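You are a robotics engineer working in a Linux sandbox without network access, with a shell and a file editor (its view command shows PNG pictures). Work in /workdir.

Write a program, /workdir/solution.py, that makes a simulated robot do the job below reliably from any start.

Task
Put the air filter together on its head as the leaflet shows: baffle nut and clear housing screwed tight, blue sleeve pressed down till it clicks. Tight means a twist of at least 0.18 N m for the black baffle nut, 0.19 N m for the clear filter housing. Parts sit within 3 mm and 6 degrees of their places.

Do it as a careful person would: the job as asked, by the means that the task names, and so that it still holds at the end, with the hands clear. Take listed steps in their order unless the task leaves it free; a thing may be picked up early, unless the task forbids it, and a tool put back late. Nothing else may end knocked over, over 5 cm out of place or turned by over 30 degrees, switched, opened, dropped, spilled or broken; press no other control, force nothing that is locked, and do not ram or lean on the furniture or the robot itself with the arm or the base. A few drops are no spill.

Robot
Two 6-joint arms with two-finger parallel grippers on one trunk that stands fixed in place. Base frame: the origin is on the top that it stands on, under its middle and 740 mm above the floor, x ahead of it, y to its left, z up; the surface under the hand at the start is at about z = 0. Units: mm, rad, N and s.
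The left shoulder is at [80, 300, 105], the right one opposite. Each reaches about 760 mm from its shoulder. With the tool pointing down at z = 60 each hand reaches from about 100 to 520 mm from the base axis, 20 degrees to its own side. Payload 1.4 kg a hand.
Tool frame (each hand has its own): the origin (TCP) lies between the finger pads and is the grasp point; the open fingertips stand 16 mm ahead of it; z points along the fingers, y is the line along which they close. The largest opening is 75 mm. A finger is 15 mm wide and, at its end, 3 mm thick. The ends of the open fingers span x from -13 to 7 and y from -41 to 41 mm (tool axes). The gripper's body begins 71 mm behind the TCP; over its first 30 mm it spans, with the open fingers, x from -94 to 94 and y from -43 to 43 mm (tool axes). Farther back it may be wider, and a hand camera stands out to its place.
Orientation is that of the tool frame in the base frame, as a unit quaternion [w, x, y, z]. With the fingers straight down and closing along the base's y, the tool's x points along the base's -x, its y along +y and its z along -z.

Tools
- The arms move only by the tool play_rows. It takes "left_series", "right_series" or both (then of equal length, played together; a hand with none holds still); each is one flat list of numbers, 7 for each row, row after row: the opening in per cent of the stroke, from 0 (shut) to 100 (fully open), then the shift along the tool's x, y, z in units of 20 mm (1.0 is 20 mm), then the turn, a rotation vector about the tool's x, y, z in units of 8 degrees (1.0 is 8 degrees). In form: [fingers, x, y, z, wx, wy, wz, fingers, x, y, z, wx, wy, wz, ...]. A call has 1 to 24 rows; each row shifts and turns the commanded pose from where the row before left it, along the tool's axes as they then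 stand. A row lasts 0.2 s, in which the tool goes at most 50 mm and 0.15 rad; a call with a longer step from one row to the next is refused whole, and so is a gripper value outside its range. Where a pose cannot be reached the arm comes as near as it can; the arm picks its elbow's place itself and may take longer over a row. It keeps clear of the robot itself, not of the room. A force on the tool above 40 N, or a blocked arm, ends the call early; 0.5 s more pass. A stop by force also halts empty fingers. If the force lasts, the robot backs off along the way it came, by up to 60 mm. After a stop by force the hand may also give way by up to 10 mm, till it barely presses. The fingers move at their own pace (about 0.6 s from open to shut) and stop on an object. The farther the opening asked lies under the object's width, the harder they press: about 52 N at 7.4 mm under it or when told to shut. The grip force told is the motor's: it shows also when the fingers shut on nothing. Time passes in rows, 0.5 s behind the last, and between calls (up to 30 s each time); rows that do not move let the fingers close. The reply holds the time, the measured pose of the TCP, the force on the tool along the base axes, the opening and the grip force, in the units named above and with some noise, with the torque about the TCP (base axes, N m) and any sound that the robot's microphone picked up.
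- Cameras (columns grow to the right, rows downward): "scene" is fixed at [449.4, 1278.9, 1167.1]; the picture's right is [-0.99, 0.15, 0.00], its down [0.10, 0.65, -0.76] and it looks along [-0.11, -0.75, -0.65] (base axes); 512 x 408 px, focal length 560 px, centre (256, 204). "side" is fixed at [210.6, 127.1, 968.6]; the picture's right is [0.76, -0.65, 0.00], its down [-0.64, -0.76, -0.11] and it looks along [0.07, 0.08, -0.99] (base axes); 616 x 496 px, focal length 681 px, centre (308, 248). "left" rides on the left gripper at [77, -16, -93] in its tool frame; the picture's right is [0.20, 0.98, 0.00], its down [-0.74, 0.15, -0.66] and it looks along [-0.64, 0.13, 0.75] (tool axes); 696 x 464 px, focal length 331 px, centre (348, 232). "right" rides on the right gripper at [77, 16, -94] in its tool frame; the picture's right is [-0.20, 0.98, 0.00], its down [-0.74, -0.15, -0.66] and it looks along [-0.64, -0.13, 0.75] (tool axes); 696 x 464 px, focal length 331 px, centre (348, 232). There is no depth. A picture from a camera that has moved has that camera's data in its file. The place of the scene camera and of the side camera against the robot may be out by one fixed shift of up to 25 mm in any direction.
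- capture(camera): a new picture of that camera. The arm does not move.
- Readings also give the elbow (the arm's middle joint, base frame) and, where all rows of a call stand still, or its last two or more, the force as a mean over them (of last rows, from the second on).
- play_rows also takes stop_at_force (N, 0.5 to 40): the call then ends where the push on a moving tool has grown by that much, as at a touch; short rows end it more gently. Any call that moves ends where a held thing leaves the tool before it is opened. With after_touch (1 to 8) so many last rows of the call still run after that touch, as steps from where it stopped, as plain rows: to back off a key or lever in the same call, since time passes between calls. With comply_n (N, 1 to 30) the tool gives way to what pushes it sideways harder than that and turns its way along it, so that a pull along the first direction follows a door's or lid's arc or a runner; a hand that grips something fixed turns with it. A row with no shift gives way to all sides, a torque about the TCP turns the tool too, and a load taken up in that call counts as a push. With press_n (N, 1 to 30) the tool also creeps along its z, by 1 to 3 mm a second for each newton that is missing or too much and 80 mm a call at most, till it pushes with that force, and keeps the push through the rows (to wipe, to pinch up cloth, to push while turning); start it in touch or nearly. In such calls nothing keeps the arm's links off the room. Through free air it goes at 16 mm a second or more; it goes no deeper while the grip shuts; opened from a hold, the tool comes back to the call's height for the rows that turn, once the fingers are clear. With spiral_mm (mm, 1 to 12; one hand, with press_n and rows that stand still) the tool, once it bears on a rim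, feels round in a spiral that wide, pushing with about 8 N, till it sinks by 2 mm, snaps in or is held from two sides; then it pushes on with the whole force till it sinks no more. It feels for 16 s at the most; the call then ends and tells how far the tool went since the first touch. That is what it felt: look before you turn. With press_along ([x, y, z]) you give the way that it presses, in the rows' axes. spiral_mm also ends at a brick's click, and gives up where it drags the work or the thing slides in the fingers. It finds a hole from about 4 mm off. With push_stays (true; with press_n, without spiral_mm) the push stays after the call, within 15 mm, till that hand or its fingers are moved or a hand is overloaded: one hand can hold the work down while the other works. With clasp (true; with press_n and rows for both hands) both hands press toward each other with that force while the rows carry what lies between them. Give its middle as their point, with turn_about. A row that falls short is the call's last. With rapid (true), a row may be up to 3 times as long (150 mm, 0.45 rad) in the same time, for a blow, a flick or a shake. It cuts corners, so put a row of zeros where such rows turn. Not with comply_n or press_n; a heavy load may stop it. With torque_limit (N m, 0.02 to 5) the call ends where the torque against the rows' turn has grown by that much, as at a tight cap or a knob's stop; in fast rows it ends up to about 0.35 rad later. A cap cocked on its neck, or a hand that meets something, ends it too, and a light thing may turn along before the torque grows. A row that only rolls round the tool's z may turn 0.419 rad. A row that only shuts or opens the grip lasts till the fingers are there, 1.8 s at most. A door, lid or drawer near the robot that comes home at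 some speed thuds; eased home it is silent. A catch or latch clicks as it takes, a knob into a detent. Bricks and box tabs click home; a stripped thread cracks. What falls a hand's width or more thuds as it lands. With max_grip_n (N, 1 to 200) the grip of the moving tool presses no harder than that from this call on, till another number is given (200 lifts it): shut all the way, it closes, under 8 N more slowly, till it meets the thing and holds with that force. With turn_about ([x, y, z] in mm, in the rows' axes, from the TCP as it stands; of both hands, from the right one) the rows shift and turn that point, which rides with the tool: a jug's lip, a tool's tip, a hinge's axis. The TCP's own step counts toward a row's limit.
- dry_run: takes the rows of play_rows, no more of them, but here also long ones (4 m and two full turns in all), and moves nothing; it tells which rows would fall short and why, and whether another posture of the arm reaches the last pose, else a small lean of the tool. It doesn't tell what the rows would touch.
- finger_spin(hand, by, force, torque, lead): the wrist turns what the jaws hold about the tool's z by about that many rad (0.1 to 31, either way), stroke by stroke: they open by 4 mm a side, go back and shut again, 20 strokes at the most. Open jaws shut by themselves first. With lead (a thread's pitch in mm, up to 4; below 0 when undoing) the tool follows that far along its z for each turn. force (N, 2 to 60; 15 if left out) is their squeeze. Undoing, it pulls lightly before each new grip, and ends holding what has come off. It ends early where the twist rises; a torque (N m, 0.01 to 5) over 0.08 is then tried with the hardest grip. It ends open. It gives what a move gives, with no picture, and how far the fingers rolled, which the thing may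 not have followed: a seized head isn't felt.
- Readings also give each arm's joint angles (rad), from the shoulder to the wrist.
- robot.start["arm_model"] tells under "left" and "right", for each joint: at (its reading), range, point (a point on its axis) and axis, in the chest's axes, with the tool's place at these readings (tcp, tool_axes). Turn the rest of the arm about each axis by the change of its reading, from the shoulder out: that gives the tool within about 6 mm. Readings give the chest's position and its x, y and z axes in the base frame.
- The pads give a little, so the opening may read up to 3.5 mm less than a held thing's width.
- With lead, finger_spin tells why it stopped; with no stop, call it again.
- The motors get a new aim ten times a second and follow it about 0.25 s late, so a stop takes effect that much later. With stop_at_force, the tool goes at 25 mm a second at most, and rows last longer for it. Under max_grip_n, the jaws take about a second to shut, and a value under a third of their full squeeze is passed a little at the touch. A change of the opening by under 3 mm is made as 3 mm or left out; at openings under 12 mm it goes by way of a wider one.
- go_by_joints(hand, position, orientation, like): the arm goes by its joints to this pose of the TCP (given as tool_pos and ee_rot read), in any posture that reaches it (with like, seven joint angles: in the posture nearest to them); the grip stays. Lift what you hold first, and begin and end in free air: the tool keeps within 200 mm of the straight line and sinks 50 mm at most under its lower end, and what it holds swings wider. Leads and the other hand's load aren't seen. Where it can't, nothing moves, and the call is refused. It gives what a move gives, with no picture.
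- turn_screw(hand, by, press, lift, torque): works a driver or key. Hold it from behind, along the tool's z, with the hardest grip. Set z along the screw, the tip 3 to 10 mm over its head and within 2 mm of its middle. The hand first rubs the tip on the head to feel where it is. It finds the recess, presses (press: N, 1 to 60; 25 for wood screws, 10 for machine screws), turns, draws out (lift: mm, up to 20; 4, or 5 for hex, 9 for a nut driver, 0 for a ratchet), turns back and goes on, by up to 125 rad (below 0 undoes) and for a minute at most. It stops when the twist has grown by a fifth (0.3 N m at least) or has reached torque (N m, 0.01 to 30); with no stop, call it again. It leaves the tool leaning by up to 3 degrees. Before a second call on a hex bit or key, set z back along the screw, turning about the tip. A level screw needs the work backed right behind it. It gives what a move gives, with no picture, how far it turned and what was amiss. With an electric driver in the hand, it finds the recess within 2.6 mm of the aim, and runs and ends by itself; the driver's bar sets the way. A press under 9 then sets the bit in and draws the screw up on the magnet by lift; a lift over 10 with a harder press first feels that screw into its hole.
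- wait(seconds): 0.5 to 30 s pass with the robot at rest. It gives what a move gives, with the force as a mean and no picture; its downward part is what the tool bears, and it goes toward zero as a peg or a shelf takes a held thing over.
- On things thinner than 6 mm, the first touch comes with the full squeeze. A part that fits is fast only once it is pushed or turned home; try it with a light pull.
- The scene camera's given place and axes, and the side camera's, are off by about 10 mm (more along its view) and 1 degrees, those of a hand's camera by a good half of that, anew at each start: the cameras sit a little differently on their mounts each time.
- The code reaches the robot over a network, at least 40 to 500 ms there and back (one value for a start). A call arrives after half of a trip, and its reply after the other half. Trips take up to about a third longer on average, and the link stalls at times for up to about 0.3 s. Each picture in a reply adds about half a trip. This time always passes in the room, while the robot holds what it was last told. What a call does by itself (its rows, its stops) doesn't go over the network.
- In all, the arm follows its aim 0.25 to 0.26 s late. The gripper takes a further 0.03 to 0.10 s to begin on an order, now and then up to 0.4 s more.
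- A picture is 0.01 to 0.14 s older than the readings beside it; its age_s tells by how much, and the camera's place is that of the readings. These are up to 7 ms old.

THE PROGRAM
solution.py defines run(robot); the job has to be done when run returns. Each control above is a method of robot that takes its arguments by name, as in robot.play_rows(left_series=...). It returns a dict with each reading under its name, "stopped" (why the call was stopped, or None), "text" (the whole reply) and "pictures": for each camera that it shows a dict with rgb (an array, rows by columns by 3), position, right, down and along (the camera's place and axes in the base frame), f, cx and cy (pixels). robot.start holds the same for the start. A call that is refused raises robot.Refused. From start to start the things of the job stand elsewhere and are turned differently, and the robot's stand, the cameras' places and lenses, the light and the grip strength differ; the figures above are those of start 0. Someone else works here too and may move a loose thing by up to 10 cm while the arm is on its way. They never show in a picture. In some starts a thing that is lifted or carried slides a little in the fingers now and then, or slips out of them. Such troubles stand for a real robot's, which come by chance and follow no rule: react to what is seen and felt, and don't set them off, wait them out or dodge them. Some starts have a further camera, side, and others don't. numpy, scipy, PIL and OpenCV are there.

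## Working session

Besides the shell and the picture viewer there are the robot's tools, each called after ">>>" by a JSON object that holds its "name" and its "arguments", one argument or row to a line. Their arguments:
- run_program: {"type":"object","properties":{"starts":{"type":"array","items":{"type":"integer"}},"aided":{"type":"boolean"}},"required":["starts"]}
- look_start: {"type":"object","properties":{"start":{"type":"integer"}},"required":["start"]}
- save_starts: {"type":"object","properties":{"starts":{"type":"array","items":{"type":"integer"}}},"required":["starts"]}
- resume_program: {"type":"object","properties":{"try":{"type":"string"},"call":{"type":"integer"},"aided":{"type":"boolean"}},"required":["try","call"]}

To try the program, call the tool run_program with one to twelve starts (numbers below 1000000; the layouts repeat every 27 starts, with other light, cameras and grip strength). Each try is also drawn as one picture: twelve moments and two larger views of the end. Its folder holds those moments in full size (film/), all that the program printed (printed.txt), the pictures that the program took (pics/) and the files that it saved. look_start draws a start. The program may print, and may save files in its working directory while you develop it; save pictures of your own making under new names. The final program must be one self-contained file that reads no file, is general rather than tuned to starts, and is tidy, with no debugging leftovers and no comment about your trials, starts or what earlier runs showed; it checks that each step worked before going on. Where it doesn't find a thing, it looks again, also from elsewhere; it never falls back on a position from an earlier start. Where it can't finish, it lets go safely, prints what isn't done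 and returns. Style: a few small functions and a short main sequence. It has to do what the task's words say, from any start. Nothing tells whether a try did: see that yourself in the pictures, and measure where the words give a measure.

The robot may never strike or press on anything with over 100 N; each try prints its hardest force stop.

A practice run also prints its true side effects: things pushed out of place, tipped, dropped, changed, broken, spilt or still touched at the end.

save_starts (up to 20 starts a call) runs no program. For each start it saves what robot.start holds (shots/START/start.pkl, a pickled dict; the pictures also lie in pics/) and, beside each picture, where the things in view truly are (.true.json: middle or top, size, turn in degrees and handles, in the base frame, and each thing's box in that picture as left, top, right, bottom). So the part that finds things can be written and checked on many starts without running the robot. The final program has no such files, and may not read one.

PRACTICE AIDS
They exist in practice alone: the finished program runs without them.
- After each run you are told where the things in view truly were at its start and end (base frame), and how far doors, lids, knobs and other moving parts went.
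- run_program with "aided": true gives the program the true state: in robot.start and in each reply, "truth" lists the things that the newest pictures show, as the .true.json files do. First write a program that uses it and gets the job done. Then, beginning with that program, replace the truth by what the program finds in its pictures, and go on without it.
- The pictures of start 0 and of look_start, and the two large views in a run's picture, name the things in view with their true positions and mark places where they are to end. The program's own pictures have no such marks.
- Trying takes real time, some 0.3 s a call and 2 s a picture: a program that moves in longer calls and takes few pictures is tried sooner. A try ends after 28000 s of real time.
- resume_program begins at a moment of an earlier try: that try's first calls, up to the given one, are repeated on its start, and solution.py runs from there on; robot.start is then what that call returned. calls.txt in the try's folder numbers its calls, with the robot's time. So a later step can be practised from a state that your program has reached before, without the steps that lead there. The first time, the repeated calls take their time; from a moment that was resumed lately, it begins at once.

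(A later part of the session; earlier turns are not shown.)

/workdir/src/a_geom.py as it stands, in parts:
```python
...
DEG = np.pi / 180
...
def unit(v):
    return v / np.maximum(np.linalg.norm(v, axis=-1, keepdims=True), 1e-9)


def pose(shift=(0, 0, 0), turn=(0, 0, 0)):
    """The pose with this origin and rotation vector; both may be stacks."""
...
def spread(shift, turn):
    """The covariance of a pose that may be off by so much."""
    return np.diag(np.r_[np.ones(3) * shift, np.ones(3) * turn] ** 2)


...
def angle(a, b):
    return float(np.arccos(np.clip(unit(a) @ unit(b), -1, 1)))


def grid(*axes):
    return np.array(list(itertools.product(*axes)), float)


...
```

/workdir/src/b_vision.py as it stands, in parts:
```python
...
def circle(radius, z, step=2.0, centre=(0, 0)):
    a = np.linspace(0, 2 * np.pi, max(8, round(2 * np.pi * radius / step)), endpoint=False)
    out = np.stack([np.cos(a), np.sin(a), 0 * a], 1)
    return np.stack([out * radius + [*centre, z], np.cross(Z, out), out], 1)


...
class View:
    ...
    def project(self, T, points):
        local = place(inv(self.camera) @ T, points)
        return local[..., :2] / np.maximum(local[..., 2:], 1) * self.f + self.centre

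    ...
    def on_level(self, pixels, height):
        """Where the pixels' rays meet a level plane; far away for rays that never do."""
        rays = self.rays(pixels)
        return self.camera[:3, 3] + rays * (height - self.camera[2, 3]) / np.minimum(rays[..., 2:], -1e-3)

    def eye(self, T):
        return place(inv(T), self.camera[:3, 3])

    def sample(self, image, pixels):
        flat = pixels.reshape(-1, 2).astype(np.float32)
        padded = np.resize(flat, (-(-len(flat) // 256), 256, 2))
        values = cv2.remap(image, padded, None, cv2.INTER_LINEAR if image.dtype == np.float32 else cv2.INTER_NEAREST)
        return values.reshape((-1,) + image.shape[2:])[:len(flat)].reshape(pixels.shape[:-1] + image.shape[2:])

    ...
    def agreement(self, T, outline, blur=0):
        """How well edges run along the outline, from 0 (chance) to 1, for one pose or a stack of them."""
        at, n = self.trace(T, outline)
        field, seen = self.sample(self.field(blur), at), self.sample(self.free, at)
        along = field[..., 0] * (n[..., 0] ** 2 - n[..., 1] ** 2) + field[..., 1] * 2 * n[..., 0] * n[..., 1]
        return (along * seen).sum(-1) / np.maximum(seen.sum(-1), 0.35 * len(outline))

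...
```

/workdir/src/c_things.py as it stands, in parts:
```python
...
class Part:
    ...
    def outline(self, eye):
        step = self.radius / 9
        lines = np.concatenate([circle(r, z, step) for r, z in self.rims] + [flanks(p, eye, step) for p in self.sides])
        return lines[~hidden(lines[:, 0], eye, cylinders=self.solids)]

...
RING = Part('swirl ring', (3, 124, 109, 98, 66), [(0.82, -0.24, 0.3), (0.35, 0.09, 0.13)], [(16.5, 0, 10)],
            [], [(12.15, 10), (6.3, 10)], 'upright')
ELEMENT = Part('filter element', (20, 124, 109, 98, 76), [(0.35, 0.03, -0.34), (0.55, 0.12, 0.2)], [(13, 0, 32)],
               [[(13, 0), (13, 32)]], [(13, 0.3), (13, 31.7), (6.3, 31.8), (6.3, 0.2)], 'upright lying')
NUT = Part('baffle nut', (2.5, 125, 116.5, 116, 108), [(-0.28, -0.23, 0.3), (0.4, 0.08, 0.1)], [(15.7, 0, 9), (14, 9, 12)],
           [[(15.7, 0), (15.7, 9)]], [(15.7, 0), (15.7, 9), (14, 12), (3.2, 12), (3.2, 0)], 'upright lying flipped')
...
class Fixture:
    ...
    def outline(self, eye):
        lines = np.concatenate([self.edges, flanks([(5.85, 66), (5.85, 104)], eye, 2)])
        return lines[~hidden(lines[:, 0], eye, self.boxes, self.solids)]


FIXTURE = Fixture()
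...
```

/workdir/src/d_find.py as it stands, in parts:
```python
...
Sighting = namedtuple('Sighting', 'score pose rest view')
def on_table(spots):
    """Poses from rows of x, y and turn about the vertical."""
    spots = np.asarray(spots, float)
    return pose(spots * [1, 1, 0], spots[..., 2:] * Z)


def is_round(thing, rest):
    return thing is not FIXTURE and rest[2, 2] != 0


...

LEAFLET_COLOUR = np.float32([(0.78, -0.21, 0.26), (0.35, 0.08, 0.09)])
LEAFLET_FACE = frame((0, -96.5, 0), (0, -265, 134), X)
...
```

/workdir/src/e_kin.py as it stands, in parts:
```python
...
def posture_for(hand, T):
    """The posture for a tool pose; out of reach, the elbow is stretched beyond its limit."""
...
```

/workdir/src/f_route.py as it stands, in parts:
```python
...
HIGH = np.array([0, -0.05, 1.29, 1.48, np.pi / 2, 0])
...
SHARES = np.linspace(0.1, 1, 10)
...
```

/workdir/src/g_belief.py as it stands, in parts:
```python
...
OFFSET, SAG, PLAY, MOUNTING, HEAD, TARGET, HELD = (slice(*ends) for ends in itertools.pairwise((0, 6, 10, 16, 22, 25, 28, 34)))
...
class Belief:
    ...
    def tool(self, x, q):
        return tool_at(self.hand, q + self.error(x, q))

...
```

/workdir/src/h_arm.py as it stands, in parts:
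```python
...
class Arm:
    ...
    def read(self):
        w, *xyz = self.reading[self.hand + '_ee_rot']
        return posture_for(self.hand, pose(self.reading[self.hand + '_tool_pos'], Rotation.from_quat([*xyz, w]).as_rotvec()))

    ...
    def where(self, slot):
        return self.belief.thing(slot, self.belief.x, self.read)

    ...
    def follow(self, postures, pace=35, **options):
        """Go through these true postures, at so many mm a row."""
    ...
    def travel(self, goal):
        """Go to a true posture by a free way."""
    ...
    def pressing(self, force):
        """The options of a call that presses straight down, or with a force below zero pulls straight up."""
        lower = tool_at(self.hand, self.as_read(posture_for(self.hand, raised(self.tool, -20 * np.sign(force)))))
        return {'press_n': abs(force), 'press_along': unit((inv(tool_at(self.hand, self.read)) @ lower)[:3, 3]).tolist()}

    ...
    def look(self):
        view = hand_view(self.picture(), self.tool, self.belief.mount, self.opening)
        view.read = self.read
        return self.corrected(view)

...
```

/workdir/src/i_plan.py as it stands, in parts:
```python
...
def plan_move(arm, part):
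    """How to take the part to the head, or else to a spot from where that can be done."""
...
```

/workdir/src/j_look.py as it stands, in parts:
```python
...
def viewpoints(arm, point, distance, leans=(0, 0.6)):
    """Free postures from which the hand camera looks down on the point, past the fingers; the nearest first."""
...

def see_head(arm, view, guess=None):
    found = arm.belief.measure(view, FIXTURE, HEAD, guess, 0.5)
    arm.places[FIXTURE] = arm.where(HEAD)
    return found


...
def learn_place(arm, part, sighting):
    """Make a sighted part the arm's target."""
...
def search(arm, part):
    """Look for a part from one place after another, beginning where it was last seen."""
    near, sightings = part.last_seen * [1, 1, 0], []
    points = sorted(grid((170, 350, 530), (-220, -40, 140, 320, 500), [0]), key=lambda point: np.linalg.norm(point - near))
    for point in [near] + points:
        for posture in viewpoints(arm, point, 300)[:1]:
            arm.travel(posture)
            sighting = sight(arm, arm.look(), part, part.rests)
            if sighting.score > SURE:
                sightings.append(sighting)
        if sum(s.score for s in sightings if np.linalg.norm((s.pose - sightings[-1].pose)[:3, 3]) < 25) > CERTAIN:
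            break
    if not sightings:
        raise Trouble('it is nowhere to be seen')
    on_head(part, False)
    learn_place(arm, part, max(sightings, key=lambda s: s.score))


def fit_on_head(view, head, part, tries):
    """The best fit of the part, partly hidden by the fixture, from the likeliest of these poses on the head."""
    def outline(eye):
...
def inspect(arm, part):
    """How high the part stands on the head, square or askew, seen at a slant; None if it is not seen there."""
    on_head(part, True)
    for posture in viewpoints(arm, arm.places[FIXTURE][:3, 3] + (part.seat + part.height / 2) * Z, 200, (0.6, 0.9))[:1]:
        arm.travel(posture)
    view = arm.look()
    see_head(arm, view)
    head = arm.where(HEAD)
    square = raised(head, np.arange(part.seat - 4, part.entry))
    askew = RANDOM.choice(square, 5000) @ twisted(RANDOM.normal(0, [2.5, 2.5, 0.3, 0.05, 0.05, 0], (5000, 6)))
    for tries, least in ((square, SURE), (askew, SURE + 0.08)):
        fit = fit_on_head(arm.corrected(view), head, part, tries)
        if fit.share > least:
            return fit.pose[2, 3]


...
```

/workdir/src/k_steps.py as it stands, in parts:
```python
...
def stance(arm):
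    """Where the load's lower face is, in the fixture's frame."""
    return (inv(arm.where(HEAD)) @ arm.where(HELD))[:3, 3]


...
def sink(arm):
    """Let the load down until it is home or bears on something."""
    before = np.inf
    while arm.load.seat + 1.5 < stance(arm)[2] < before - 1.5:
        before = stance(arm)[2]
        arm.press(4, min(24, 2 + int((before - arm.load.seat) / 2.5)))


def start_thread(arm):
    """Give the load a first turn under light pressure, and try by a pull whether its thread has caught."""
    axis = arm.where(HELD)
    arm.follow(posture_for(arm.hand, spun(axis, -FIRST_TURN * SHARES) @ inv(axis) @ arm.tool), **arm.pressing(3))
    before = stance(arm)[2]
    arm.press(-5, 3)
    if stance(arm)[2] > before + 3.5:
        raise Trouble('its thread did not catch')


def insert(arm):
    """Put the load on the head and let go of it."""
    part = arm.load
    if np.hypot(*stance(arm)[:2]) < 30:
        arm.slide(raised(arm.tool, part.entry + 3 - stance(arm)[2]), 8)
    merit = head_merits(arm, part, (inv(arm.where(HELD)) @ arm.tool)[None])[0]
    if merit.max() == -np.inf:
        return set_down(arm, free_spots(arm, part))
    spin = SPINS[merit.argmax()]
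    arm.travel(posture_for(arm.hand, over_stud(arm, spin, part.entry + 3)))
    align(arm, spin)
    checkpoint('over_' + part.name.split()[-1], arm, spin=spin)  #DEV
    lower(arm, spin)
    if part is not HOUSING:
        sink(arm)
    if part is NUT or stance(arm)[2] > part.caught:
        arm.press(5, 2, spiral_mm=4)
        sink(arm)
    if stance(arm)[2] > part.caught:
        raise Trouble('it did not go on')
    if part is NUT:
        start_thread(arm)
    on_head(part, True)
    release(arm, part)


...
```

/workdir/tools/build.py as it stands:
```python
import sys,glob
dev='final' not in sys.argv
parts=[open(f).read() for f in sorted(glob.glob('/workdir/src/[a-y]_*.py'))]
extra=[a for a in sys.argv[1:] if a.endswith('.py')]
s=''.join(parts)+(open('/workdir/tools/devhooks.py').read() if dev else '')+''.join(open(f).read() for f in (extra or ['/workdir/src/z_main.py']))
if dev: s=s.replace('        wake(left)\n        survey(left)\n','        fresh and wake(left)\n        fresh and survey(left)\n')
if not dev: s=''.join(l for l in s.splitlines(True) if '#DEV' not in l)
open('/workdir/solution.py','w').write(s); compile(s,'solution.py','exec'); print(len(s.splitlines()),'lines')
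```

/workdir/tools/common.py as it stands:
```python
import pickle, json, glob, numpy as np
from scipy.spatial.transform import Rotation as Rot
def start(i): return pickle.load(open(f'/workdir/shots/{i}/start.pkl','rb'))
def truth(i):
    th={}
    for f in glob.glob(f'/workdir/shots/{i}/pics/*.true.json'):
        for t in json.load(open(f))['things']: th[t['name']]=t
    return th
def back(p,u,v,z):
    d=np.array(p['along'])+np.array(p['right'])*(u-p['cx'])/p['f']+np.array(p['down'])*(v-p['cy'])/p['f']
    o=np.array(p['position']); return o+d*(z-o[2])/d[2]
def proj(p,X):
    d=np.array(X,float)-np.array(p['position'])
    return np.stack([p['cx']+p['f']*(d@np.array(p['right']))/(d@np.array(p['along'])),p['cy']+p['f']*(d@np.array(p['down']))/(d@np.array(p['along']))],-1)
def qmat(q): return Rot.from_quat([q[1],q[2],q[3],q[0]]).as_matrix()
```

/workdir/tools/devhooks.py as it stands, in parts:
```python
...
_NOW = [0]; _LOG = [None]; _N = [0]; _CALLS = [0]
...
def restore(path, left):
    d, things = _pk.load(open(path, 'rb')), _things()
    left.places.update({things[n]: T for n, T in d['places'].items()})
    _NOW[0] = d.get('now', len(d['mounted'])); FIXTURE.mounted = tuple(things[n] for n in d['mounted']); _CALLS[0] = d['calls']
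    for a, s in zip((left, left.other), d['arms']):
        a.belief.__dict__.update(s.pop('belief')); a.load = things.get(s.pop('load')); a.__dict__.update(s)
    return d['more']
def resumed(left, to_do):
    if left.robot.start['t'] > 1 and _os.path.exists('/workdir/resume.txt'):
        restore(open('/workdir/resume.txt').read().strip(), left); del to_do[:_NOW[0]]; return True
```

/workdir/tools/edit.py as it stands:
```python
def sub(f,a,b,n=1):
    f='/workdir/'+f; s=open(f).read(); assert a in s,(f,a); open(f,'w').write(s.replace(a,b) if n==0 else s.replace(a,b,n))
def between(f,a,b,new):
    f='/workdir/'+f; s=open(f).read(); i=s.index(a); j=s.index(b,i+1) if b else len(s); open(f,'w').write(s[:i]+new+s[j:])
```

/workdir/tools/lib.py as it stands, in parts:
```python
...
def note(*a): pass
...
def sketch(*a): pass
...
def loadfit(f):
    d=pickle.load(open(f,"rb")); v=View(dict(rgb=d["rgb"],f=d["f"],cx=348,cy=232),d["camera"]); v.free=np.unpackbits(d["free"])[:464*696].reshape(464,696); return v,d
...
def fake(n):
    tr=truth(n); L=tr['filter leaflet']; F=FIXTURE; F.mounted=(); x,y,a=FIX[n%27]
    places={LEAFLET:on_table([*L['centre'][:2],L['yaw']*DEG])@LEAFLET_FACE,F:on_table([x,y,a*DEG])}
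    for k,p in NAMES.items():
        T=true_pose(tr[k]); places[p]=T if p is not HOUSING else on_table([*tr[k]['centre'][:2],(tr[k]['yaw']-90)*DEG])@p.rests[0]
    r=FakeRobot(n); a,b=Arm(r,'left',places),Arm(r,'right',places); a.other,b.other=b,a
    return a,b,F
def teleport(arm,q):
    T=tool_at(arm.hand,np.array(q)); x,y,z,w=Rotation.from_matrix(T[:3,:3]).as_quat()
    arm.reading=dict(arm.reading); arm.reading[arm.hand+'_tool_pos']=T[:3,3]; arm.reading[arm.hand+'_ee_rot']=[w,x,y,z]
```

```bash
cd /workdir; cat tools/lg; W=170 tools/lg runs/028_start280 "CHECKPOINT over_element" | grep -v "^ m \|travel" | head -90
```

```text
#!/bin/bash
# lg [dir] [from-pattern] : show a log compactly
d=${1:-$(ls -d /workdir/runs/* | tail -1)}; [ "$d" = . ] && d=$(ls -d /workdir/runs/* | tail -1)
echo $d; sed -n "/${2:-CHECKPOINT survey}/,\$p" $d/log.txt | sed -E 's/ +/ /g; s/\[ /[/g; s/ \]/]/g; s/play_r/p/; s/measure (filter|swirl|baffle|guard) /m /' | cut -c1-${W:-210}
runs/028_start280
CHECKPOINT over_element call 95
#96 t=136 l p1 [251.7 157.9 146.4] rel [-0. 0.9 119.9] F 0.3 -0.6 0.1 M 0.01 0.0 -0.07 op 24.3 40.1 
 TRUTH middle [-2. 1. 136.] tilt 1 believed [-0.5 0.6 135.9] tilt 0.4 lower face [-0.6 0.6 119.9]
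#97 t=137 l p1 [250.2 158. 140.8] rel [-1.1 2.1 114.3] F 3.2 -2.0 1.4 M 0.01 0.01 0.01 op 24.3 40.6 
 TRUTH middle [-3. 1. 130.] tilt 1 believed [-2.1 0.7 130.3] tilt 0.5 lower face [-2.2 0.8 114.3]
#98 t=138 l p1 [251.4 157.3 136.8] rel [-0.7 0.6 110.3] F 1.1 -0.2 0.4 M 0.01 0.02 -0.04 op 24.3 40.3 
 TRUTH middle [-2. 0. 126.] tilt 1 believed [-0.8 -0.1 126.3] tilt 0.3 lower face [-0.9 -0. 110.3]
#99 t=139 l p1 [251.2 157.8 135.] rel [-0.3 1.1 108.5] F 4.0 -2.3 1.0 M -0.03 0.02 0.02 op 24.3 40.3 
 TRUTH middle [-2. 1. 124.] tilt 1 believed [-1. 0.5 124.5] tilt 0.3 lower face [-1. 0.6 108.5]
#100 t=142 l p14 press_n=4 [250.7 158.5 133.1] rel [-0.1 1.8 106.6] F 1.6 -0.6 8.1 M 0.04 0.08 0.04 op 24.3 40.5 
 TRUTH middle [-2. 1. 123.] tilt 0 believed [-1.4 1.2 122.6] tilt 0.3 lower face [-1.3 1.3 106.6]
#101 t=146 l p14 press_n=4 [250.7 158.6 133.2] rel [-0. 1.9 106.7] F -2.3 1.5 2.1 M 0.0 0.0 0.03 op 24.3 40.2 
 TRUTH middle [-2. 1. 123.] tilt 0 believed [-1.4 1.3 122.7] tilt 0.3 lower face [-1.3 1.3 106.7]
#102 t=163 l p2 press_n=5 spiral_mm=4 [251.8 157.7 132.8] rel [0.1 1.2 106.2] F -0.7 1.6 4.3 M 0.05 0.1 0.03 op 24.3 40.4 {'the left tool went since the first touch': [0.
 TRUTH middle [-2. 2. 123.] tilt 2 believed [-0.5 0.6 122.2] tilt 1.7 lower face [-0.8 1. 106.2]
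#103 t=166 l p14 press_n=4 [251.8 157.4 132.8] rel [0. 1. 106.3] F -1.9 2.8 3.2 M 0.04 0.11 0.01 op 24.3 40.5 
 TRUTH middle [-2. 2. 123.] tilt 2 believed [-0.5 0.3 122.3] tilt 1.7 lower face [-0.7 0.8 106.3]
TROUBLE filter element it did not go on
#104 t=168 l p3 [257.7 152.9 148.6] rel [1.2 -7.2 122.1] F -3.4 2.2 -3.3 M 0.01 -0.1 0.01 op 24.3 40.6 
 TRUTH middle [5. -4. 138.] tilt 1 believed [5.7 -4.4 138.1] tilt 0.6 lower face [5.8 -4.4 122.1]
#105 t=168 l p1 [252.1 156.1 152.9] rel [-0.9 -0.8 126.4] F 1.7 -2.5 1.2 M 0.03 -0.05 0.02 op 24.3 39.9 
 TRUTH middle [-1. -1. 142.] tilt 1 believed [-0.1 -1.2 142.4] tilt 0.3 lower face [-0.1 -1.2 126.4]
 TRUTH middle [-1. -1. 142.] tilt 1 believed [-0.1 -1.2 142.4] tilt 0.3 lower face [-0.1 -1.2 126.4]
align miss [-0.99 -0.9 125.97]
CHECKPOINT over_element call 106
#107 t=170 l p1 [248.8 159.2 147.7] rel [-1.3 4. 121.2] F 3.5 -4.7 1.1 M 0.02 -0.02 0.04 op 24.3 40.1 
 TRUTH middle [-5. 2. 137.] tilt 1 believed [-3.5 1.9 137.2] tilt 0.7 lower face [-3.7 2. 121.2]
#108 t=171 l p2 [251.8 158.1 144.8] rel [0.1 1. 118.2] F -2.1 1.2 -0.7 M -0.02 0.01 0.01 op 24.3 40.6 
 TRUTH middle [-2. 1. 135.] tilt 1 believed [-0.5 0.8 134.2] tilt 0.5 lower face [-0.6 0.8 118.2]
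#109 t=172 l p1 [252.2 156.9 139.] rel [-0.4 -0.3 112.4] F 3.8 -1.4 1.3 M 0.01 0.02 0.01 op 24.3 40.6 
 TRUTH middle [-1. 0. 129.] tilt 1 believed [-0. -0.5 128.4] tilt 0.3 lower face [-0.1 -0.5 112.4]
#110 t=173 l p1 [251.5 158. 136.6] rel [-0.2 1. 110.] F 2.9 -2.7 1.0 M 0.02 0.03 -0.03 op 24.3 41.0 
 TRUTH middle [-2. 1. 126.] tilt 1 believed [-0.7 0.6 126.] tilt 0.4 lower face [-0.8 0.6 110.]
#111 t=174 l p1 [251.1 158.7 135.] rel [0.2 1.8 108.5] F 3.7 -2.2 1.7 M -0.01 0.04 -0.03 op 24.3 40.3 
 TRUTH middle [-2. 2. 124.] tilt 1 believed [-1.1 1.4 124.5] tilt 0.3 lower face [-1.1 1.4 108.5]
#112 t=177 l p14 press_n=4 [250.6 158.9 133.3] rel [0. 2.2 106.8] F 1.1 0.2 3.0 M -0.02 0.06 -0.05 op 24.3 40.1 
 TRUTH middle [-2. 2. 123.] tilt 0 believed [-1.6 1.5 122.8] tilt 0.3 lower face [-1.5 1.6 106.8]
#113 t=180 l p14 press_n=4 [250.5 158.7 133.2] rel [-0.2 2.1 106.7] F 2.2 -1.2 7.6 M 0.04 0.12 0.01 op 24.3 40.2 
 TRUTH middle [-2. 2. 123.] tilt 0 believed [-1.7 1.4 122.7] tilt 0.3 lower face [-1.6 1.4 106.7]
#114 t=197 l p2 press_n=5 spiral_mm=4 [251.9 160.3 132.6] rel [1.5 2.7 106.1] F -2.3 1.9 6.8 M 0.02 0.07 -0.07 op 24.3 40.9 {'the left tool went since the first touch': [
 TRUTH middle [-2. 3. 123.] tilt 1 believed [-0.5 2.9 122.1] tilt 1.0 lower face [-0.8 3. 106.1]
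#115 t=201 l p14 press_n=4 [251.8 159.9 132.7] rel [1.2 2.5 106.2] F -1.9 1.8 5.0 M -0.04 0.1 0.01 op 24.3 40.1 
 TRUTH middle [-2. 3. 123.] tilt 1 believed [-0.6 2.6 122.2] tilt 1.1 lower face [-0.9 2.6 106.2]
TROUBLE filter element it did not go on
#116 t=202 l p3 [255.9 157.5 150.6] rel [2.7 -2.5 124.1] F -3.5 2.2 -3.3 M -0.03 0.0 -0.01 op 24.3 40.5 
 TRUTH middle [4. 1. 140.] tilt 0 believed [3.7 0.1 140.1] tilt 0.2 lower face [3.7 0.1 124.1]
#117 t=203 l p1 [252.1 157.6 153.9] rel [0. 0.3 127.4] F 3.1 -1.7 0.7 M -0.03 -0.02 0.0 op 24.3 40.9 
 TRUTH middle [0. 1. 143.] tilt 1 believed [-0.1 0.2 143.4] tilt 0.2 lower face [-0.2 0.3 127.4]
 TRUTH middle [0. 1. 143.] tilt 1 believed [-0.1 0.2 143.4] tilt 0.2 lower face [-0.2 0.3 127.4]
align miss [0.51 0.3 126.84]
CHECKPOINT over_element call 118
#119 t=204 l p1 [250.1 158.8 148.3] rel [-0.5 2.8 121.8] F 2.9 -2.1 0.7 M -0.01 0.04 0.02 op 24.3 40.9 
 TRUTH middle [-3. 2. 138.] tilt 1 believed [-2.1 1.5 137.8] tilt 0.7 lower face [-2.3 1.7 121.8]
#120 t=205 l p1 [252. 158.2 144.4] rel [0.7 0.9 117.9] F 1.8 -0.7 0.7 M 0.01 0.04 0.01 op 24.3 41.0 
 TRUTH middle [-1. 2. 134.] tilt 1 believed [-0.1 1. 133.9] tilt 0.4 lower face [-0.1 1.1 117.9]
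#121 t=206 l p1 [251. 157.6 138.8] rel [-0.6 1. 112.2] F -3.0 3.0 -2.6 M 0.0 -0.03 -0.06 op 24.3 40.5 
 TRUTH middle [-2. 1. 128.] tilt 0 believed [-1.1 0.3 128.2] tilt 0.2 lower face [-1.1 0.3 112.2]
#122 t=207 l p1 [252. 157.8 137.2] rel [0.4 0.4 110.7] F -1.1 -0.4 0.2 M 0.0 0.0 0.0 op 24.3 40.4 
 TRUTH middle [-1. 0. 127.] tilt 0 believed [-0.1 0.5 126.7] tilt 0.3 lower face [-0. 0.5 110.7]
#123 t=208 l p1 [251.5 158.9 135.6] rel [0.6 1.7 109.] F 0.1 -0.3 0.7 M 0.06 0.02 0.03 op 24.3 40.6 
 TRUTH middle [-2. 1. 126.] tilt 1 believed [-0.6 1.6 125.] tilt 0.4 lower face [-0.7 1.6 109.]
#124 t=211 l p15 press_n=4 [251.2 159.3 132.9] rel [0.6 2.1 106.4] F -0.4 -0.6 3.6 M 0.07 -0.04 0.03 op 24.3 40.5 
 TRUTH middle [-2. 2. 123.] tilt 1 believed [-0.9 1.9 122.4] tilt 0.4 lower face [-1. 1.9 106.4]
#125 t=215 l p14 press_n=4 [251.2 159.3 132.8] rel [0.6 2.1 106.3] F 0.2 0.2 3.6 M 0.01 -0.06 0.04 op 24.3 40.7 
 TRUTH middle [-2. 2. 123.] tilt 1 believed [-0.9 2. 122.3] tilt 0.3 lower face [-1. 1.9 106.3]
#126 t=232 l p2 press_n=5 spiral_mm=4 [251.7 159.2 132.6] rel [0.5 2.3 106.] F 0.3 1.2 9.1 M 0.03 0.14 0.05 op 24.3 40.7 {'the left tool went since the first touch': [0.7
 TRUTH middle [-2. 2. 123.] tilt 2 believed [-0.7 1.9 122.] tilt 1.8 lower face [-1.2 2. 106.]
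#127 t=236 l p14 press_n=4 [252. 159.4 132.6] rel [0.9 2.3 106.] F -0.4 0.8 8.0 M 0.06 0.15 -0.01 op 24.3 40.8 
 TRUTH middle [-2. 2. 123.] tilt 2 believed [-0.4 2.1 122.] tilt 1.8 lower face [-0.9 2.3 106.]
TROUBLE filter element it did not go on
#128 t=237 l p3 [258.1 154.9 149.4] rel [2.3 -5.7 122.9] F 1.1 -0.6 -1.1 M -0.04 0.0 0.02 op 24.3 40.5 
 TRUTH middle [6. -2. 139.] tilt 1 believed [5.8 -2.5 138.9] tilt 1.0 lower face [5.6 -2.6 122.9]
#129 t=238 l p1 [252.5 157.5 154.3] rel [0.3 -0.1 127.8] F 1.4 -0.3 0.1 M -0.06 -0.02 0.02 op 24.3 40.1 
 TRUTH middle [0. 1. 143.] tilt 0 believed [0.4 0.2 143.8] tilt 0.2 lower face [0.3 0.1 127.8]
 TRUTH middle [0. 1. 143.] tilt 0 believed [0.4 0.2 143.8] tilt 0.2 lower face [0.3 0.1 127.8]
align miss [0.96 -0.11 127.27]
CHECKPOINT over_element call 130
#131 t=239 l p1 [250.4 159.2 149.7] rel [0.1 2.8 123.2] F 3.5 -1.6 1.9 M -0.01 0.04 -0.01 op 24.3 40.2 
 TRUTH middle [-3. 2. 139.] tilt 1 believed [-1.7 2. 139.2] tilt 0.5 lower face [-1.8 2.1 123.2]
#132 t=240 l p2 [249.8 157. 143.9] rel [-1.8 1.5 117.4] F 1.2 -0.7 0.9 M 0.0 -0.01 -0.04 op 24.3 41.1 
 TRUTH middle [-3. 0. 134.] tilt 1 believed [-2.3 -0.3 133.4] tilt 0.3 lower face [-2.3 -0.2 117.4]
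#133 t=241 l p2 [251.9 158. 138.6] rel [0.4 0.6 112.1] F -1.2 0.2 -0.4 M 0.01 0.02 -0.01 op 24.3 40.4 
 TRUTH middle [-2. 0. 129.] tilt 0 believed [-0.2 0.7 128.1] tilt 0.1 lower face [-0.2 0.7 112.1]
#134 t=242 l p1 [250.6 158.1 135.2] rel [-0.5 1.8 108.7] F 1.6 -2.3 0.8 M -0.06 0.01 -0.04 op 24.3 40.7 
 TRUTH middle [-3. 1. 125.] tilt 1 believed [-1.5 0.8 124.7] tilt 0.5 lower face [-1.6 0.9 108.7]
#135 t=246 l p15 press_n=4 [250.3 158.4 133.1] rel [-0.5 2. 106.6] F -2.6 1.4 0.8 M -0.09 -0.02 0.0 op 24.3 40.4 
 TRUTH middle [-3. 1. 123.] tilt 0 believed [-1.7 1.1 122.6] tilt 0.2 lower face [-1.7 1.1 106.6]
#136 t=249 l p14 press_n=4 [250.4 158.4 132.6] rel [-0.4 1.9 106.1] F 0.3 -0.8 8.6 M 0.05 0.08 0.03 op 24.3 40.3 
 TRUTH middle [-3. 1. 123.] tilt 0 believed [-1.6 1.1 122.1] tilt 0.1 lower face [-1.6 1.1 106.1]
```

```bash
cd /workdir; grep -h "CHECKPOINT" runs/028_start280/log.txt runs/028_start273/log.txt; grep -c "did not go on" runs/02[1-8]*/log.txt | grep -v ":0"; grep -h "spiral_mm" runs/02[1-8]*/log.txt | awk '{for(i=1;i<=NF;i++) if($i=="op") print $(i+1)}' | cut -d. -f1 | sort | uniq -c
```

```text
CHECKPOINT survey call 25
CHECKPOINT over_ring call 61
CHECKPOINT done_ring call 73
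CHECKPOINT over_element call 95
CHECKPOINT over_element call 106
CHECKPOINT over_element call 118
CHECKPOINT over_element call 130
CHECKPOINT over_element call 141
CHECKPOINT done_element call 153
CHECKPOINT over_nut call 174
CHECKPOINT stroke_nut call 194
CHECKPOINT done_nut call 248
CHECKPOINT over_housing call 293
CHECKPOINT stroke_housing call 314
CHECKPOINT done_housing call 350
CHECKPOINT over_sleeve call 375
CHECKPOINT done_sleeve call 417
CHECKPOINT survey call 25
CHECKPOINT over_ring call 46
CHECKPOINT done_ring call 57
CHECKPOINT over_element call 76
CHECKPOINT done_element call 85
CHECKPOINT over_nut call 123
CHECKPOINT stroke_nut call 142
CHECKPOINT done_nut call 199
CHECKPOINT over_housing call 215
CHECKPOINT stroke_housing call 238
CHECKPOINT done_housing call 274
CHECKPOINT over_sleeve call 291
CHECKPOINT done_sleeve call 327
runs/022_start254/log.txt:1
runs/025_start296/log.txt:1
runs/028_start280/log.txt:4
      7 24
      1 25
     25 29
     20 30
      5 31
      2 32
     11 45
      5 46
      2 53
```

```bash
cd /workdir; cat > /tmp/p1.py <<'EOF'
exec(open('/workdir/tools/edit.py').read())
sub('src/d_find.py','''LEAFLET_COLOUR =''','''def chamfer_glow(view, near):
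    """How much paler than its wall the nut, flat on the table near this point, is just under its top face."""
    def shade(T, points):
        return view.sample(view.smooth, view.project(T, points)).mean((-1, -2)) + 3

    tries = on_table(grid(*[np.arange(-4, 4.1, 0.25)] * 2, [0]) + near * [1, 1, 0])
    T = tries[np.argmin(shade(tries, circle(2.5, 12, 1)[:, 0]))]
    ways = circle(1, 0, 0.1)[:, 0]
    ways = ways[ways @ unit(view.eye(T) * [1, 1, 0]) > 0.7]
    return shade(T, 15.3 * ways + 9.8 * Z) / shade(T, 15.7 * ways + 5 * Z)


LEAFLET_COLOUR =''')
EOF
cat tools/edit.py; python3 /tmp/p1.py; cat > /tmp/t6.py <<'EOF'
exec(open('/workdir/tools/lib.py').read())
import os
from multiprocessing import Pool
fs=[]
for d in sorted(glob.glob('/workdir/runs/0[123]?_start*')):
    if int(d.split('/')[-1][:3])<17: continue
    al=sorted(glob.glob(d+'/fits/*_nut.pkl'))
    for f in al:
        if 'sight' in f: continue
        dd=pickle.load(open(f,'rb'))
        if abs(dd['prior'][2,3])<1e-6 and dd['share']>0.35: fs.append(f)
def one(f):
    v,d=loadfit(f); T=d['pose']
    top=v.on_level(v.project(T,12*Z),12); e=v.eye(T)
    return f,np.linalg.norm(e),np.degrees(angle(e,Z)),d['share'],chamfer_glow(v,top)
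if __name__=='__main__':
    R=Pool(2).map(one,fs)
    R.sort(key=lambda r:r[4])
    print(len(R))
    for r in R[:24]+R[-2:]: print(r[0][14:].ljust(36),'dist %.0f ang %.0f up %.2f r %.2f'%r[1:5])
    print(sorted(round(r[4],2) for r in R if r[2]>36 and 180<r[1]<330))
EOF
python3 /tmp/t6.py
```

```text
def sub(f,a,b,n=1):
    f='/workdir/'+f; s=open(f).read(); assert a in s,(f,a); open(f,'w').write(s.replace(a,b) if n==0 else s.replace(a,b,n))
def between(f,a,b,new):
    f='/workdir/'+f; s=open(f).read(); i=s.index(a); j=s.index(b,i+1) if b else len(s); open(f,'w').write(s[:i]+new+s[j:])
214
025_start269/fits/238_063_nut.pkl    dist 400 ang 48 up 0.86 r 1.07
025_start296/fits/158_058_nut.pkl    dist 139 ang 74 up 0.63 r 1.09
021_start217/fits/120_051_nut.pkl    dist 369 ang 45 up 0.76 r 1.15
028_start273/fits/114_048_nut.pkl    dist 143 ang 53 up 0.42 r 1.18
025_start296/fits/154_057_nut.pkl    dist 155 ang 70 up 0.64 r 1.22
028_start273/fits/111_047_nut.pkl    dist 159 ang 49 up 0.42 r 1.41
026_start269/fits/108_006_nut.pkl    dist 154 ang 64 up 0.61 r 1.45
028_start272/fits/112_044_nut.pkl    dist 138 ang 40 up 0.59 r 1.45
028_start281/fits/093_038_nut.pkl    dist 207 ang 36 up 0.81 r 1.52
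028_start281/fits/095_039_nut.pkl    dist 155 ang 44 up 0.73 r 1.52
025_start269/fits/092_040_nut.pkl    dist 172 ang 35 up 0.74 r 1.52
028_start281/fits/097_040_nut.pkl    dist 138 ang 48 up 0.69 r 1.53
025_start269/fits/107_044_nut.pkl    dist 170 ang 33 up 0.79 r 1.54
025_start267/fits/092_033_nut.pkl    dist 155 ang 53 up 0.60 r 1.56
020_start224/fits/105_046_nut.pkl    dist 139 ang 49 up 0.61 r 1.63
025_start268/fits/091_037_nut.pkl    dist 174 ang 45 up 0.80 r 1.64
025_start269/fits/167_052_nut.pkl    dist 171 ang 34 up 0.77 r 1.66
022_start253/fits/092_042_nut.pkl    dist 205 ang 21 up 0.70 r 1.68
026_start269/fits/112_007_nut.pkl    dist 136 ang 70 up 0.67 r 1.71
025_start269/fits/243_064_nut.pkl    dist 174 ang 35 up 0.72 r 1.72
026_start269/fits/092_000_nut.pkl    dist 155 ang 34 up 0.78 r 1.72
025_start269/fits/148_048_nut.pkl    dist 172 ang 36 up 0.75 r 1.73
025_start268/fits/089_036_nut.pkl    dist 224 ang 37 up 0.83 r 1.73
025_start296/fits/151_056_nut.pkl    dist 213 ang 64 up 0.79 r 1.73
021_start217/fits/097_042_nut.pkl    dist 143 ang 49 up 0.67 r 2.63
023_start266/fits/102_037_nut.pkl    dist 395 ang 51 up 0.87 r 3.27
[np.float32(1.52), np.float32(1.73), np.float32(1.73), np.float32(1.84), np.float32(1.9), np.float32(1.93), np.float32(1.94), np.float32(1.96), np.float32(1.99), np.float32(2.02), np.float32(2.04), np.float32(2.04), np.float32(2.05), np.float32(2.08), np.float32(2.16), np.float32(2.18), np.float32(2.24), np.float32(2.24), np.float32(2.25), np.float32(2.26), np.float32(2.29), np.float32(2.33), np.float32(2.4), np.float32(2.41), np.float32(2.52), np.float32(2.55)]
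```

```bash
cd /workdir; cat > /tmp/p1.py <<'EOF'
exec(open('/workdir/tools/edit.py').read())
between('src/d_find.py','def chamfer_glow','LEAFLET_COLOUR =','''def chamfer_edge(view, near):
    """How clearly the nut, flat on the table near this point, shows the lower edge of the chamfer round its top."""
    tries = on_table(grid(*[np.arange(-4, 4.1, 0.25)] * 2, [0]) + near * [1, 1, 0])
    inside, outside = (view.sample(view.smooth, view.project(tries, circle(r, 12, 1)[:, 0])).mean((1, 2)) for r in (2.2, 3.8))
    T, edge = tries[np.argmax(outside - inside)], circle(15.7, 9, 1)
    return view.agreement(T, edge[edge[:, 2] @ unit(view.eye(T) * [1, 1, 0]) > 0.7])


''')
EOF
python3 /tmp/p1.py; sed -i 's/chamfer_glow/chamfer_edge/; s/sorted(round(r\[4\],2)/sorted(round(float(r[4]),2)/' /tmp/t6.py; python3 /tmp/t6.py
```

```text
214
025_start296/fits/158_058_nut.pkl    dist 139 ang 74 up 0.63 r -0.17
025_start296/fits/154_057_nut.pkl    dist 155 ang 70 up 0.64 r -0.13
028_start273/fits/111_047_nut.pkl    dist 159 ang 49 up 0.42 r -0.13
028_start273/fits/114_048_nut.pkl    dist 143 ang 53 up 0.42 r -0.04
026_start269/fits/108_006_nut.pkl    dist 154 ang 64 up 0.61 r -0.03
028_start281/fits/095_039_nut.pkl    dist 155 ang 44 up 0.73 r 0.14
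025_start296/fits/151_056_nut.pkl    dist 213 ang 64 up 0.79 r 0.14
025_start268/fits/091_037_nut.pkl    dist 174 ang 45 up 0.80 r 0.16
028_start281/fits/097_040_nut.pkl    dist 138 ang 48 up 0.69 r 0.20
025_start268/fits/095_038_nut.pkl    dist 155 ang 49 up 0.72 r 0.28
021_start248/fits/086_037_nut.pkl    dist 148 ang 46 up 0.70 r 0.31
020_start224/fits/105_046_nut.pkl    dist 139 ang 49 up 0.61 r 0.37
026_start269/fits/112_007_nut.pkl    dist 136 ang 70 up 0.67 r 0.38
022_start254/fits/105_045_nut.pkl    dist 134 ang 51 up 0.68 r 0.41
025_start296/fits/087_036_nut.pkl    dist 173 ang 37 up 0.80 r 0.41
021_start247/fits/090_039_nut.pkl    dist 146 ang 52 up 0.71 r 0.41
025_start296/fits/114_044_nut.pkl    dist 175 ang 37 up 0.83 r 0.42
021_start248/fits/084_036_nut.pkl    dist 164 ang 43 up 0.82 r 0.42
028_start273/fits/108_046_nut.pkl    dist 213 ang 42 up 0.43 r 0.46
023_start265/fits/098_037_nut.pkl    dist 134 ang 47 up 0.63 r 0.48
025_start269/fits/107_044_nut.pkl    dist 170 ang 33 up 0.79 r 0.48
022_start253/fits/092_042_nut.pkl    dist 205 ang 21 up 0.70 r 0.48
026_start269/fits/092_000_nut.pkl    dist 155 ang 34 up 0.78 r 0.48
028_start272/fits/112_044_nut.pkl    dist 138 ang 40 up 0.59 r 0.49
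025_start269/fits/238_063_nut.pkl    dist 400 ang 48 up 0.86 r 0.98
023_start266/fits/102_037_nut.pkl    dist 395 ang 51 up 0.87 r 0.98
[0.14, 0.46, 0.56, 0.62, 0.63, 0.78, 0.82, 0.82, 0.83, 0.83, 0.83, 0.83, 0.84, 0.85, 0.85, 0.87, 0.88, 0.88, 0.88, 0.88, 0.88, 0.89, 0.89, 0.9, 0.91, 0.92]
```

```bash
cd /workdir; cat > /tmp/t7.py <<'EOF'
exec(open('/tmp/t6.py').read().split('def one')[0])
def one(f):
    v,d=loadfit(f); T=d['pose']
    top=v.on_level(v.project(T,12*Z),12); e=v.eye(T); out=[]
    for rest in (NUT.rests[0],NUT.rests[2]):
        tries=on_table(grid(*[np.arange(-3,3.1,0.5)]*2,[0])+top*[1,1,0])@rest
        T=tries[v.agreement(tries,NUT.outline(v.eye(tries[84]))).argmax()]
        fit=v.fit(T,NUT.outline,T,spread((3,3,0.3),0.3*DEG),(3,2,2))
        c=circle(2.9,12 if rest[2,2]>0 else 0,0.5)
        out+=[fit.share,fit.samples,v.agreement(fit.pose,c)]
    return f,np.linalg.norm(e),np.degrees(angle(e,Z)),*out
if __name__=='__main__':
    R=Pool(2).map(one,fs)
    R.sort(key=lambda r:r[3]-r[6])
    print(len(R))
    for r in R[:24]+R[-2:]: print(r[0][14:].ljust(36),'dist %.0f ang %.0f up %.2f %d hole %.2f | flip %.2f %d hole %.2f'%r[1:])
EOF
python3 /tmp/t7.py
```

```text
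214
028_start270/fits/087_035_nut.pkl    dist 202 ang 28 up 0.54 158 hole 0.97 | flip 0.81 107 hole 0.75
028_start273/fits/111_047_nut.pkl    dist 159 ang 49 up 0.33 139 hole 0.36 | flip 0.59 126 hole 0.87
028_start273/fits/108_046_nut.pkl    dist 213 ang 42 up 0.38 142 hole 0.74 | flip 0.63 123 hole 0.91
021_start243/fits/087_038_nut.pkl    dist 209 ang 28 up 0.58 157 hole 0.97 | flip 0.81 107 hole 0.67
028_start273/fits/114_048_nut.pkl    dist 143 ang 53 up 0.41 138 hole 0.80 | flip 0.61 127 hole 0.79
022_start250/fits/085_035_nut.pkl    dist 211 ang 29 up 0.54 157 hole 0.97 | flip 0.73 112 hole 0.60
023_start250/fits/106_041_nut.pkl    dist 207 ang 28 up 0.57 157 hole 0.98 | flip 0.75 108 hole 0.73
022_start253/fits/096_044_nut.pkl    dist 133 ang 31 up 0.58 145 hole 0.95 | flip 0.75 109 hole 0.39
028_start271/fits/104_041_nut.pkl    dist 211 ang 37 up 0.65 145 hole 0.96 | flip 0.82 120 hole 0.55
022_start253/fits/094_043_nut.pkl    dist 150 ang 27 up 0.57 156 hole 0.97 | flip 0.73 106 hole 0.54
028_start280/fits/162_050_nut.pkl    dist 141 ang 32 up 0.66 144 hole 0.95 | flip 0.82 112 hole 0.53
023_start262/fits/084_037_nut.pkl    dist 214 ang 37 up 0.65 146 hole 0.97 | flip 0.80 120 hole 0.34
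028_start270/fits/090_036_nut.pkl    dist 153 ang 36 up 0.65 144 hole 0.95 | flip 0.79 119 hole 0.23
028_start280/fits/159_049_nut.pkl    dist 157 ang 29 up 0.60 152 hole 0.97 | flip 0.74 107 hole 0.52
028_start278/fits/091_034_nut.pkl    dist 192 ang 27 up 0.62 157 hole 0.97 | flip 0.75 107 hole 0.74
020_start231/fits/099_036_nut.pkl    dist 209 ang 27 up 0.64 158 hole 0.98 | flip 0.77 108 hole 0.70
023_start250/fits/111_043_nut.pkl    dist 143 ang 39 up 0.68 141 hole 0.90 | flip 0.81 120 hole 0.14
022_start251/fits/087_038_nut.pkl    dist 207 ang 26 up 0.64 158 hole 0.98 | flip 0.76 108 hole 0.81
028_start278/fits/094_035_nut.pkl    dist 144 ang 38 up 0.66 143 hole 0.96 | flip 0.78 119 hole 0.21
022_start256/fits/093_041_nut.pkl    dist 206 ang 27 up 0.69 157 hole 0.98 | flip 0.81 107 hole 0.79
023_start263/fits/085_037_nut.pkl    dist 220 ang 29 up 0.67 157 hole 0.98 | flip 0.78 110 hole 0.67
028_start278/fits/106_038_nut.pkl    dist 144 ang 37 up 0.66 143 hole 0.97 | flip 0.77 118 hole 0.23
020_start216/fits/091_037_nut.pkl    dist 206 ang 28 up 0.67 158 hole 0.97 | flip 0.78 108 hole 0.72
028_start278/fits/103_037_nut.pkl    dist 190 ang 29 up 0.63 154 hole 0.98 | flip 0.73 111 hole 0.62
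025_start269/fits/107_044_nut.pkl    dist 170 ang 33 up 0.77 146 hole 0.93 | flip 0.58 115 hole 0.88
026_start269/fits/112_007_nut.pkl    dist 136 ang 70 up 0.66 136 hole 0.87 | flip 0.32 133 hole 0.86
```

```bash
cd /workdir; cat > /tmp/p1.py <<'EOF'
exec(open('/workdir/tools/edit.py').read())
between('src/d_find.py','def chamfer_edge','LEAFLET_COLOUR =','''def side_up(view, near):
    """A sighting of the nut, flat on the table near this point, with the face up whose bore fits the picture best."""
    sightings = []
    for rest, face in ((NUT.rests[0], NUT.height), (NUT.rests[-1], 0)):
        tries = on_table(grid(*[np.arange(-6, 6.1, 0.5)] * 2, [0]) + near * [1, 1, 0]) @ rest
        T = tries[view.agreement(tries, NUT.outline(view.eye(tries[0]))).argmax()]
        fit = view.fit(T, NUT.outline, T, spread((3, 3, 0.3), 0.3 * DEG), (3, 2, 2))
        sightings.append(Sighting(fit.share + view.agreement(fit.pose, circle(2.9, face, 0.5)), fit.pose, rest, view))
        note('  side', rest[2, 2], '%.2f %.2f' % (fit.share, sightings[-1].score)); sketch(view, NUT, T, fit)  #DEV
    return max(sightings, key=lambda s: s.score)


''')
sub('src/j_look.py','''    learn_place(arm, part, max(sightings, key=lambda s: s.score))

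''','''    learn_place(arm, part, max(sightings, key=lambda s: s.score))
    if part is NUT and is_round(part, arm.belief.rest):
        learn_place(arm, part, side_up(look_aslant(arm, part.last_seen), part.last_seen))

''')
sub('src/j_look.py','''    for posture in viewpoints(arm, arm.places[FIXTURE][:3, 3] + (part.seat + part.height / 2) * Z, 200, (0.6, 0.9))[:1]:
        arm.travel(posture)
    view = arm.look()
''','''    view = look_aslant(arm, arm.places[FIXTURE][:3, 3] + (part.seat + part.height / 2) * Z)
''')
sub('src/j_look.py','''def see_head(''','''def look_aslant(arm, point):
    for distance in (200, 240, 300):
        postures = viewpoints(arm, point, distance, (0.6, 0.9))
        if len(postures):
            arm.travel(postures[0])
            break
    return arm.look()


def see_head(''')
sub('src/k_steps.py','''def start_thread(''','''def coax(arm):
    """While the load is held up on the stud's shoulder, draw it toward the axis under light pressure."""
    for _ in range(4):
        if stance(arm)[2] > arm.load.caught:
            miss = arm.where(HELD)[:3, 3] - arm.where(HEAD)[:3, 3]
            arm.follow(posture_for(arm.hand, pose(-unit(miss * [1, 1, 0]) * 3 * SHARES[:, None]) @ arm.tool), 0.7, **arm.pressing(2))
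    sink(arm)


def start_thread(''')
sub('src/k_steps.py','''    if part is NUT or stance''','''    if part in (RING, ELEMENT) and stance(arm)[2] > part.caught:
        coax(arm)
    if part is NUT or stance''')
EOF
python3 /tmp/p1.py; python3 tools/build.py; cat /tmp/t1.py; cat > /tmp/t8.py <<'EOF'
exec(open('/workdir/tools/lib.py').read())
from multiprocessing import Pool
import time
def one(n):
    a,b,F=fake(n); teleport(a,HIGH); F.mounted=(RING,ELEMENT); del a.places[RING],a.places[ELEMENT]
    p=a.places[NUT][:3,3]; a.places[NUT]=on_table([*p[:2],0])@NUT.rests[2]; out=f'{n} {p[:2].round()} '
    d=[len(viewpoints(a,p,k,(0.6,0.9))) for k in (200,240,300)]; out+=str(d)
    for k in range(4):
        t=time.time(); m=plan_move(a,NUT); out+=' | %.1f tilt %.0f %s %.0fs'%(m.merit,m.tilt/DEG,'head' if m.spot is None else '%.0f'%m.spot[2,2],time.time()-t)
        if m.spot is None: break
        a.places[NUT]=m.spot
    return out
if __name__=='__main__':
    for r in Pool(2).imap(one,range(27)): print(r)
EOF
python3 /tmp/t8.py
```

```text
1549 lines
exec(open('/workdir/tools/lib.py').read())
import time
for n in (eval(sys.argv[1])):
    a,b,F=fake(n); teleport(a,HIGH); line=f'{n:2d}'; t0=time.time()
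    for part in PARTS:
        m=plan_move(a,part); tag=''
        if m.merit==-np.inf: teleport(b,HIGH); m=plan_move(a,part); tag="R"
        line+=f' | {m.merit:5.1f} {m.tilt/DEG:4.0f} '+tag+('via'+('L' if m.spot[2,2]==0 else 'U') if m.spot is not None else '    ')
        del a.places[part]; on_head(part,True)
        if part in PARTS[2:]:
            t,s,l=plan_stroke(a,part,raised(a.places[F],part.seat+1)); line+=f' ({t/DEG:.0f},{l/DEG:.0f})'
    print(line,'%.0fs'%(time.time()-t0),flush=True)
0 [367. 257.] [0, 252, 340] | -11.7 tilt -135 0 1s | -4.0 tilt 55 head 0s
1 [392.  68.] [0, 164, 243] | -11.5 tilt -135 0 1s | -4.4 tilt 77 head 0s
2 [381. 247.] [0, 218, 399] | -12.2 tilt -135 0 1s | -5.2 tilt 77 head 0s
3 [236. 301.] [0, 78, 0] | -13.3 tilt -135 0 1s | -5.9 tilt 65 head 0s
4 [555. 453.] [0, 160, 326] | -12.4 tilt -135 0 1s | -5.4 tilt 65 head 0s
5 [243. 160.] [0, 173, 75] | -13.0 tilt -135 0 1s | -5.2 tilt 77 head 0s
6 [514. 319.] [0, 129, 314] | -12.2 tilt -135 0 1s | -5.1 tilt 77 head 0s
7 [481. 235.] [0, 187, 278] | -12.0 tilt -135 0 1s | -4.3 tilt 65 head 0s
8 [316. 223.] [0, 227, 201] | -11.5 tilt -135 0 1s | -4.5 tilt 77 head 0s
9 [439.  99.] [0, 83, 254] | -inf tilt 0 head 3s
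10 [355.  66.] [0, 172, 254] | -11.5 tilt -135 0 0s | -4.4 tilt 77 head 0s
11 [304. 242.] [0, 171, 124] | -10.8 tilt -135 0 0s | -3.8 tilt 77 head 0s
12 [457. 290.] [0, 234, 345] | -10.8 tilt -135 0 1s | -3.9 tilt 77 head 0s
13 [205. 217.] [0, 59, 0] | -12.4 tilt -135 0 1s | -4.3 tilt 77 head 0s
14 [215. 200.] [0, 94, 0] | -11.5 tilt -135 0 1s | -4.3 tilt 77 head 0s
15 [402. 283.] [0, 131, 342] | -inf tilt 0 head 0s
16 [503. 159.] [0, 153, 232] | -11.0 tilt -135 0 1s | -3.9 tilt 77 head 0s
17 [417. 347.] [0, 255, 397] | -11.3 tilt -135 0 2s | -4.3 tilt 65 head 0s
18 [529. 274.] [0, 201, 339] | -12.7 tilt -135 0 1s | -5.8 tilt 65 head 0s
19 [235. 167.] [0, 163, 44] | -11.3 tilt -135 0 1s | -4.3 tilt 77 head 0s
20 [365. 343.] [0, 227, 362] | -10.8 tilt -135 0 1s | -3.5 tilt 77 head 0s
21 [247. 224.] [0, 112, 12] | -11.5 tilt -135 0 1s | -4.4 tilt 77 head 0s
22 [525. 193.] [0, 160, 320] | -12.2 tilt -135 0 1s | -5.3 tilt 77 head 0s
23 [337. 484.] [0, 248, 400] | -11.9 tilt -135 0 1s | -4.9 tilt 65 head 0s
24 [554. 223.] [0, 96, 271] | -16.6 tilt -135 0 2s | -3.7 tilt 77 head 0s
25 [494. 197.] [0, 152, 238] | -11.4 tilt -135 0 0s | -4.3 tilt 77 head 0s
26 [692.  67.] [0, 1, 133] | -inf tilt 0 head 0s
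```

```bash
cd /workdir; python3 - <<'EOF'
exec(open('/workdir/tools/edit.py').read())
sub('tools/devhooks.py',"restore(open('/workdir/resume.txt').read().strip(), left); del to_do[:_NOW[0]]; return True","path, *code = open('/workdir/resume.txt').read().strip().split('\\n'); restore(path, left); del to_do[:_NOW[0]]; exec('\\n'.join(code), dict(globals(), left=left, to_do=to_do)); return True")
EOF
python3 tools/build.py; sed -n 97,103p runs/028_start273/calls.txt | cut -c1-150; cat > resume.txt <<'EOF'
/workdir/runs/028_start273/ck_done_element.pkl
del left.places[NUT]; NUT.last_seen = left.tool[:3, 3]; left.aperture = 0; del to_do[1:]
EOF
```

```text
1549 lines
97 141.3 s play_rows
98 141.5 s capture
99 143.2 s play_rows
100 144.5 s play_rows
101 144.7 s capture
102 146.5 s play_rows
103 146.7 s capture
```

>>> {"name": "resume_program", "arguments": {
  "try": "028_start273",
  "call": 99,
  "aided": true
}}

```text
start 273: the program ran to its end; ended at 850 s after 414 calls; force stops 0; side effects: none; picture: runs/029_start273/film.png
truly, at the start (base frame, mm): white swirl ring middle [560.0, 381.0, 5.0], turned 166.0 degrees; bronze filter element middle [255.0, -129.0, 16.0], turned 67.0 degrees; black baffle nut middle [236.0, 301.0, 6.0], turned 148.0 degrees; clear filter housing middle [234.0, 169.0, 23.0], turned 154.0 degrees; blue guard sleeve middle [400.0, 44.0, 31.0], turned 19.0 degrees; filter leaflet middle [619.0, -14.0, 133.0], turned -143.0 degrees
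truly, at the end (base frame, mm): white swirl ring middle [358.0, 158.0, 71.0], turned 123.0 degrees; bronze filter element middle [358.0, 158.0, 92.0], turned 100.0 degrees; black baffle nut middle [359.0, 158.0, 114.0], turned -27.0 degrees; clear filter housing middle [234.0, 169.0, 23.0], turned 154.0 degrees; blue guard sleeve middle [400.0, 44.0, 31.0], turned 19.0 degrees; filter leaflet middle [619.0, -14.0, 133.0], turned -143.0 degrees
baffle nut: it stands elsewhere
baffle nut: it slipped out of the fingers
baffle nut: it is no longer in its place
baffle nut: it is nowhere to be seen
baffle nut: it is nowhere to be seen
baffle nut: it is nowhere to be seen
baffle nut: it is nowhere to be seen
baffle nut: it is nowhere to be seen
baffle nut: it is nowhere to be seen
baffle nut: it is nowhere to be seen
```

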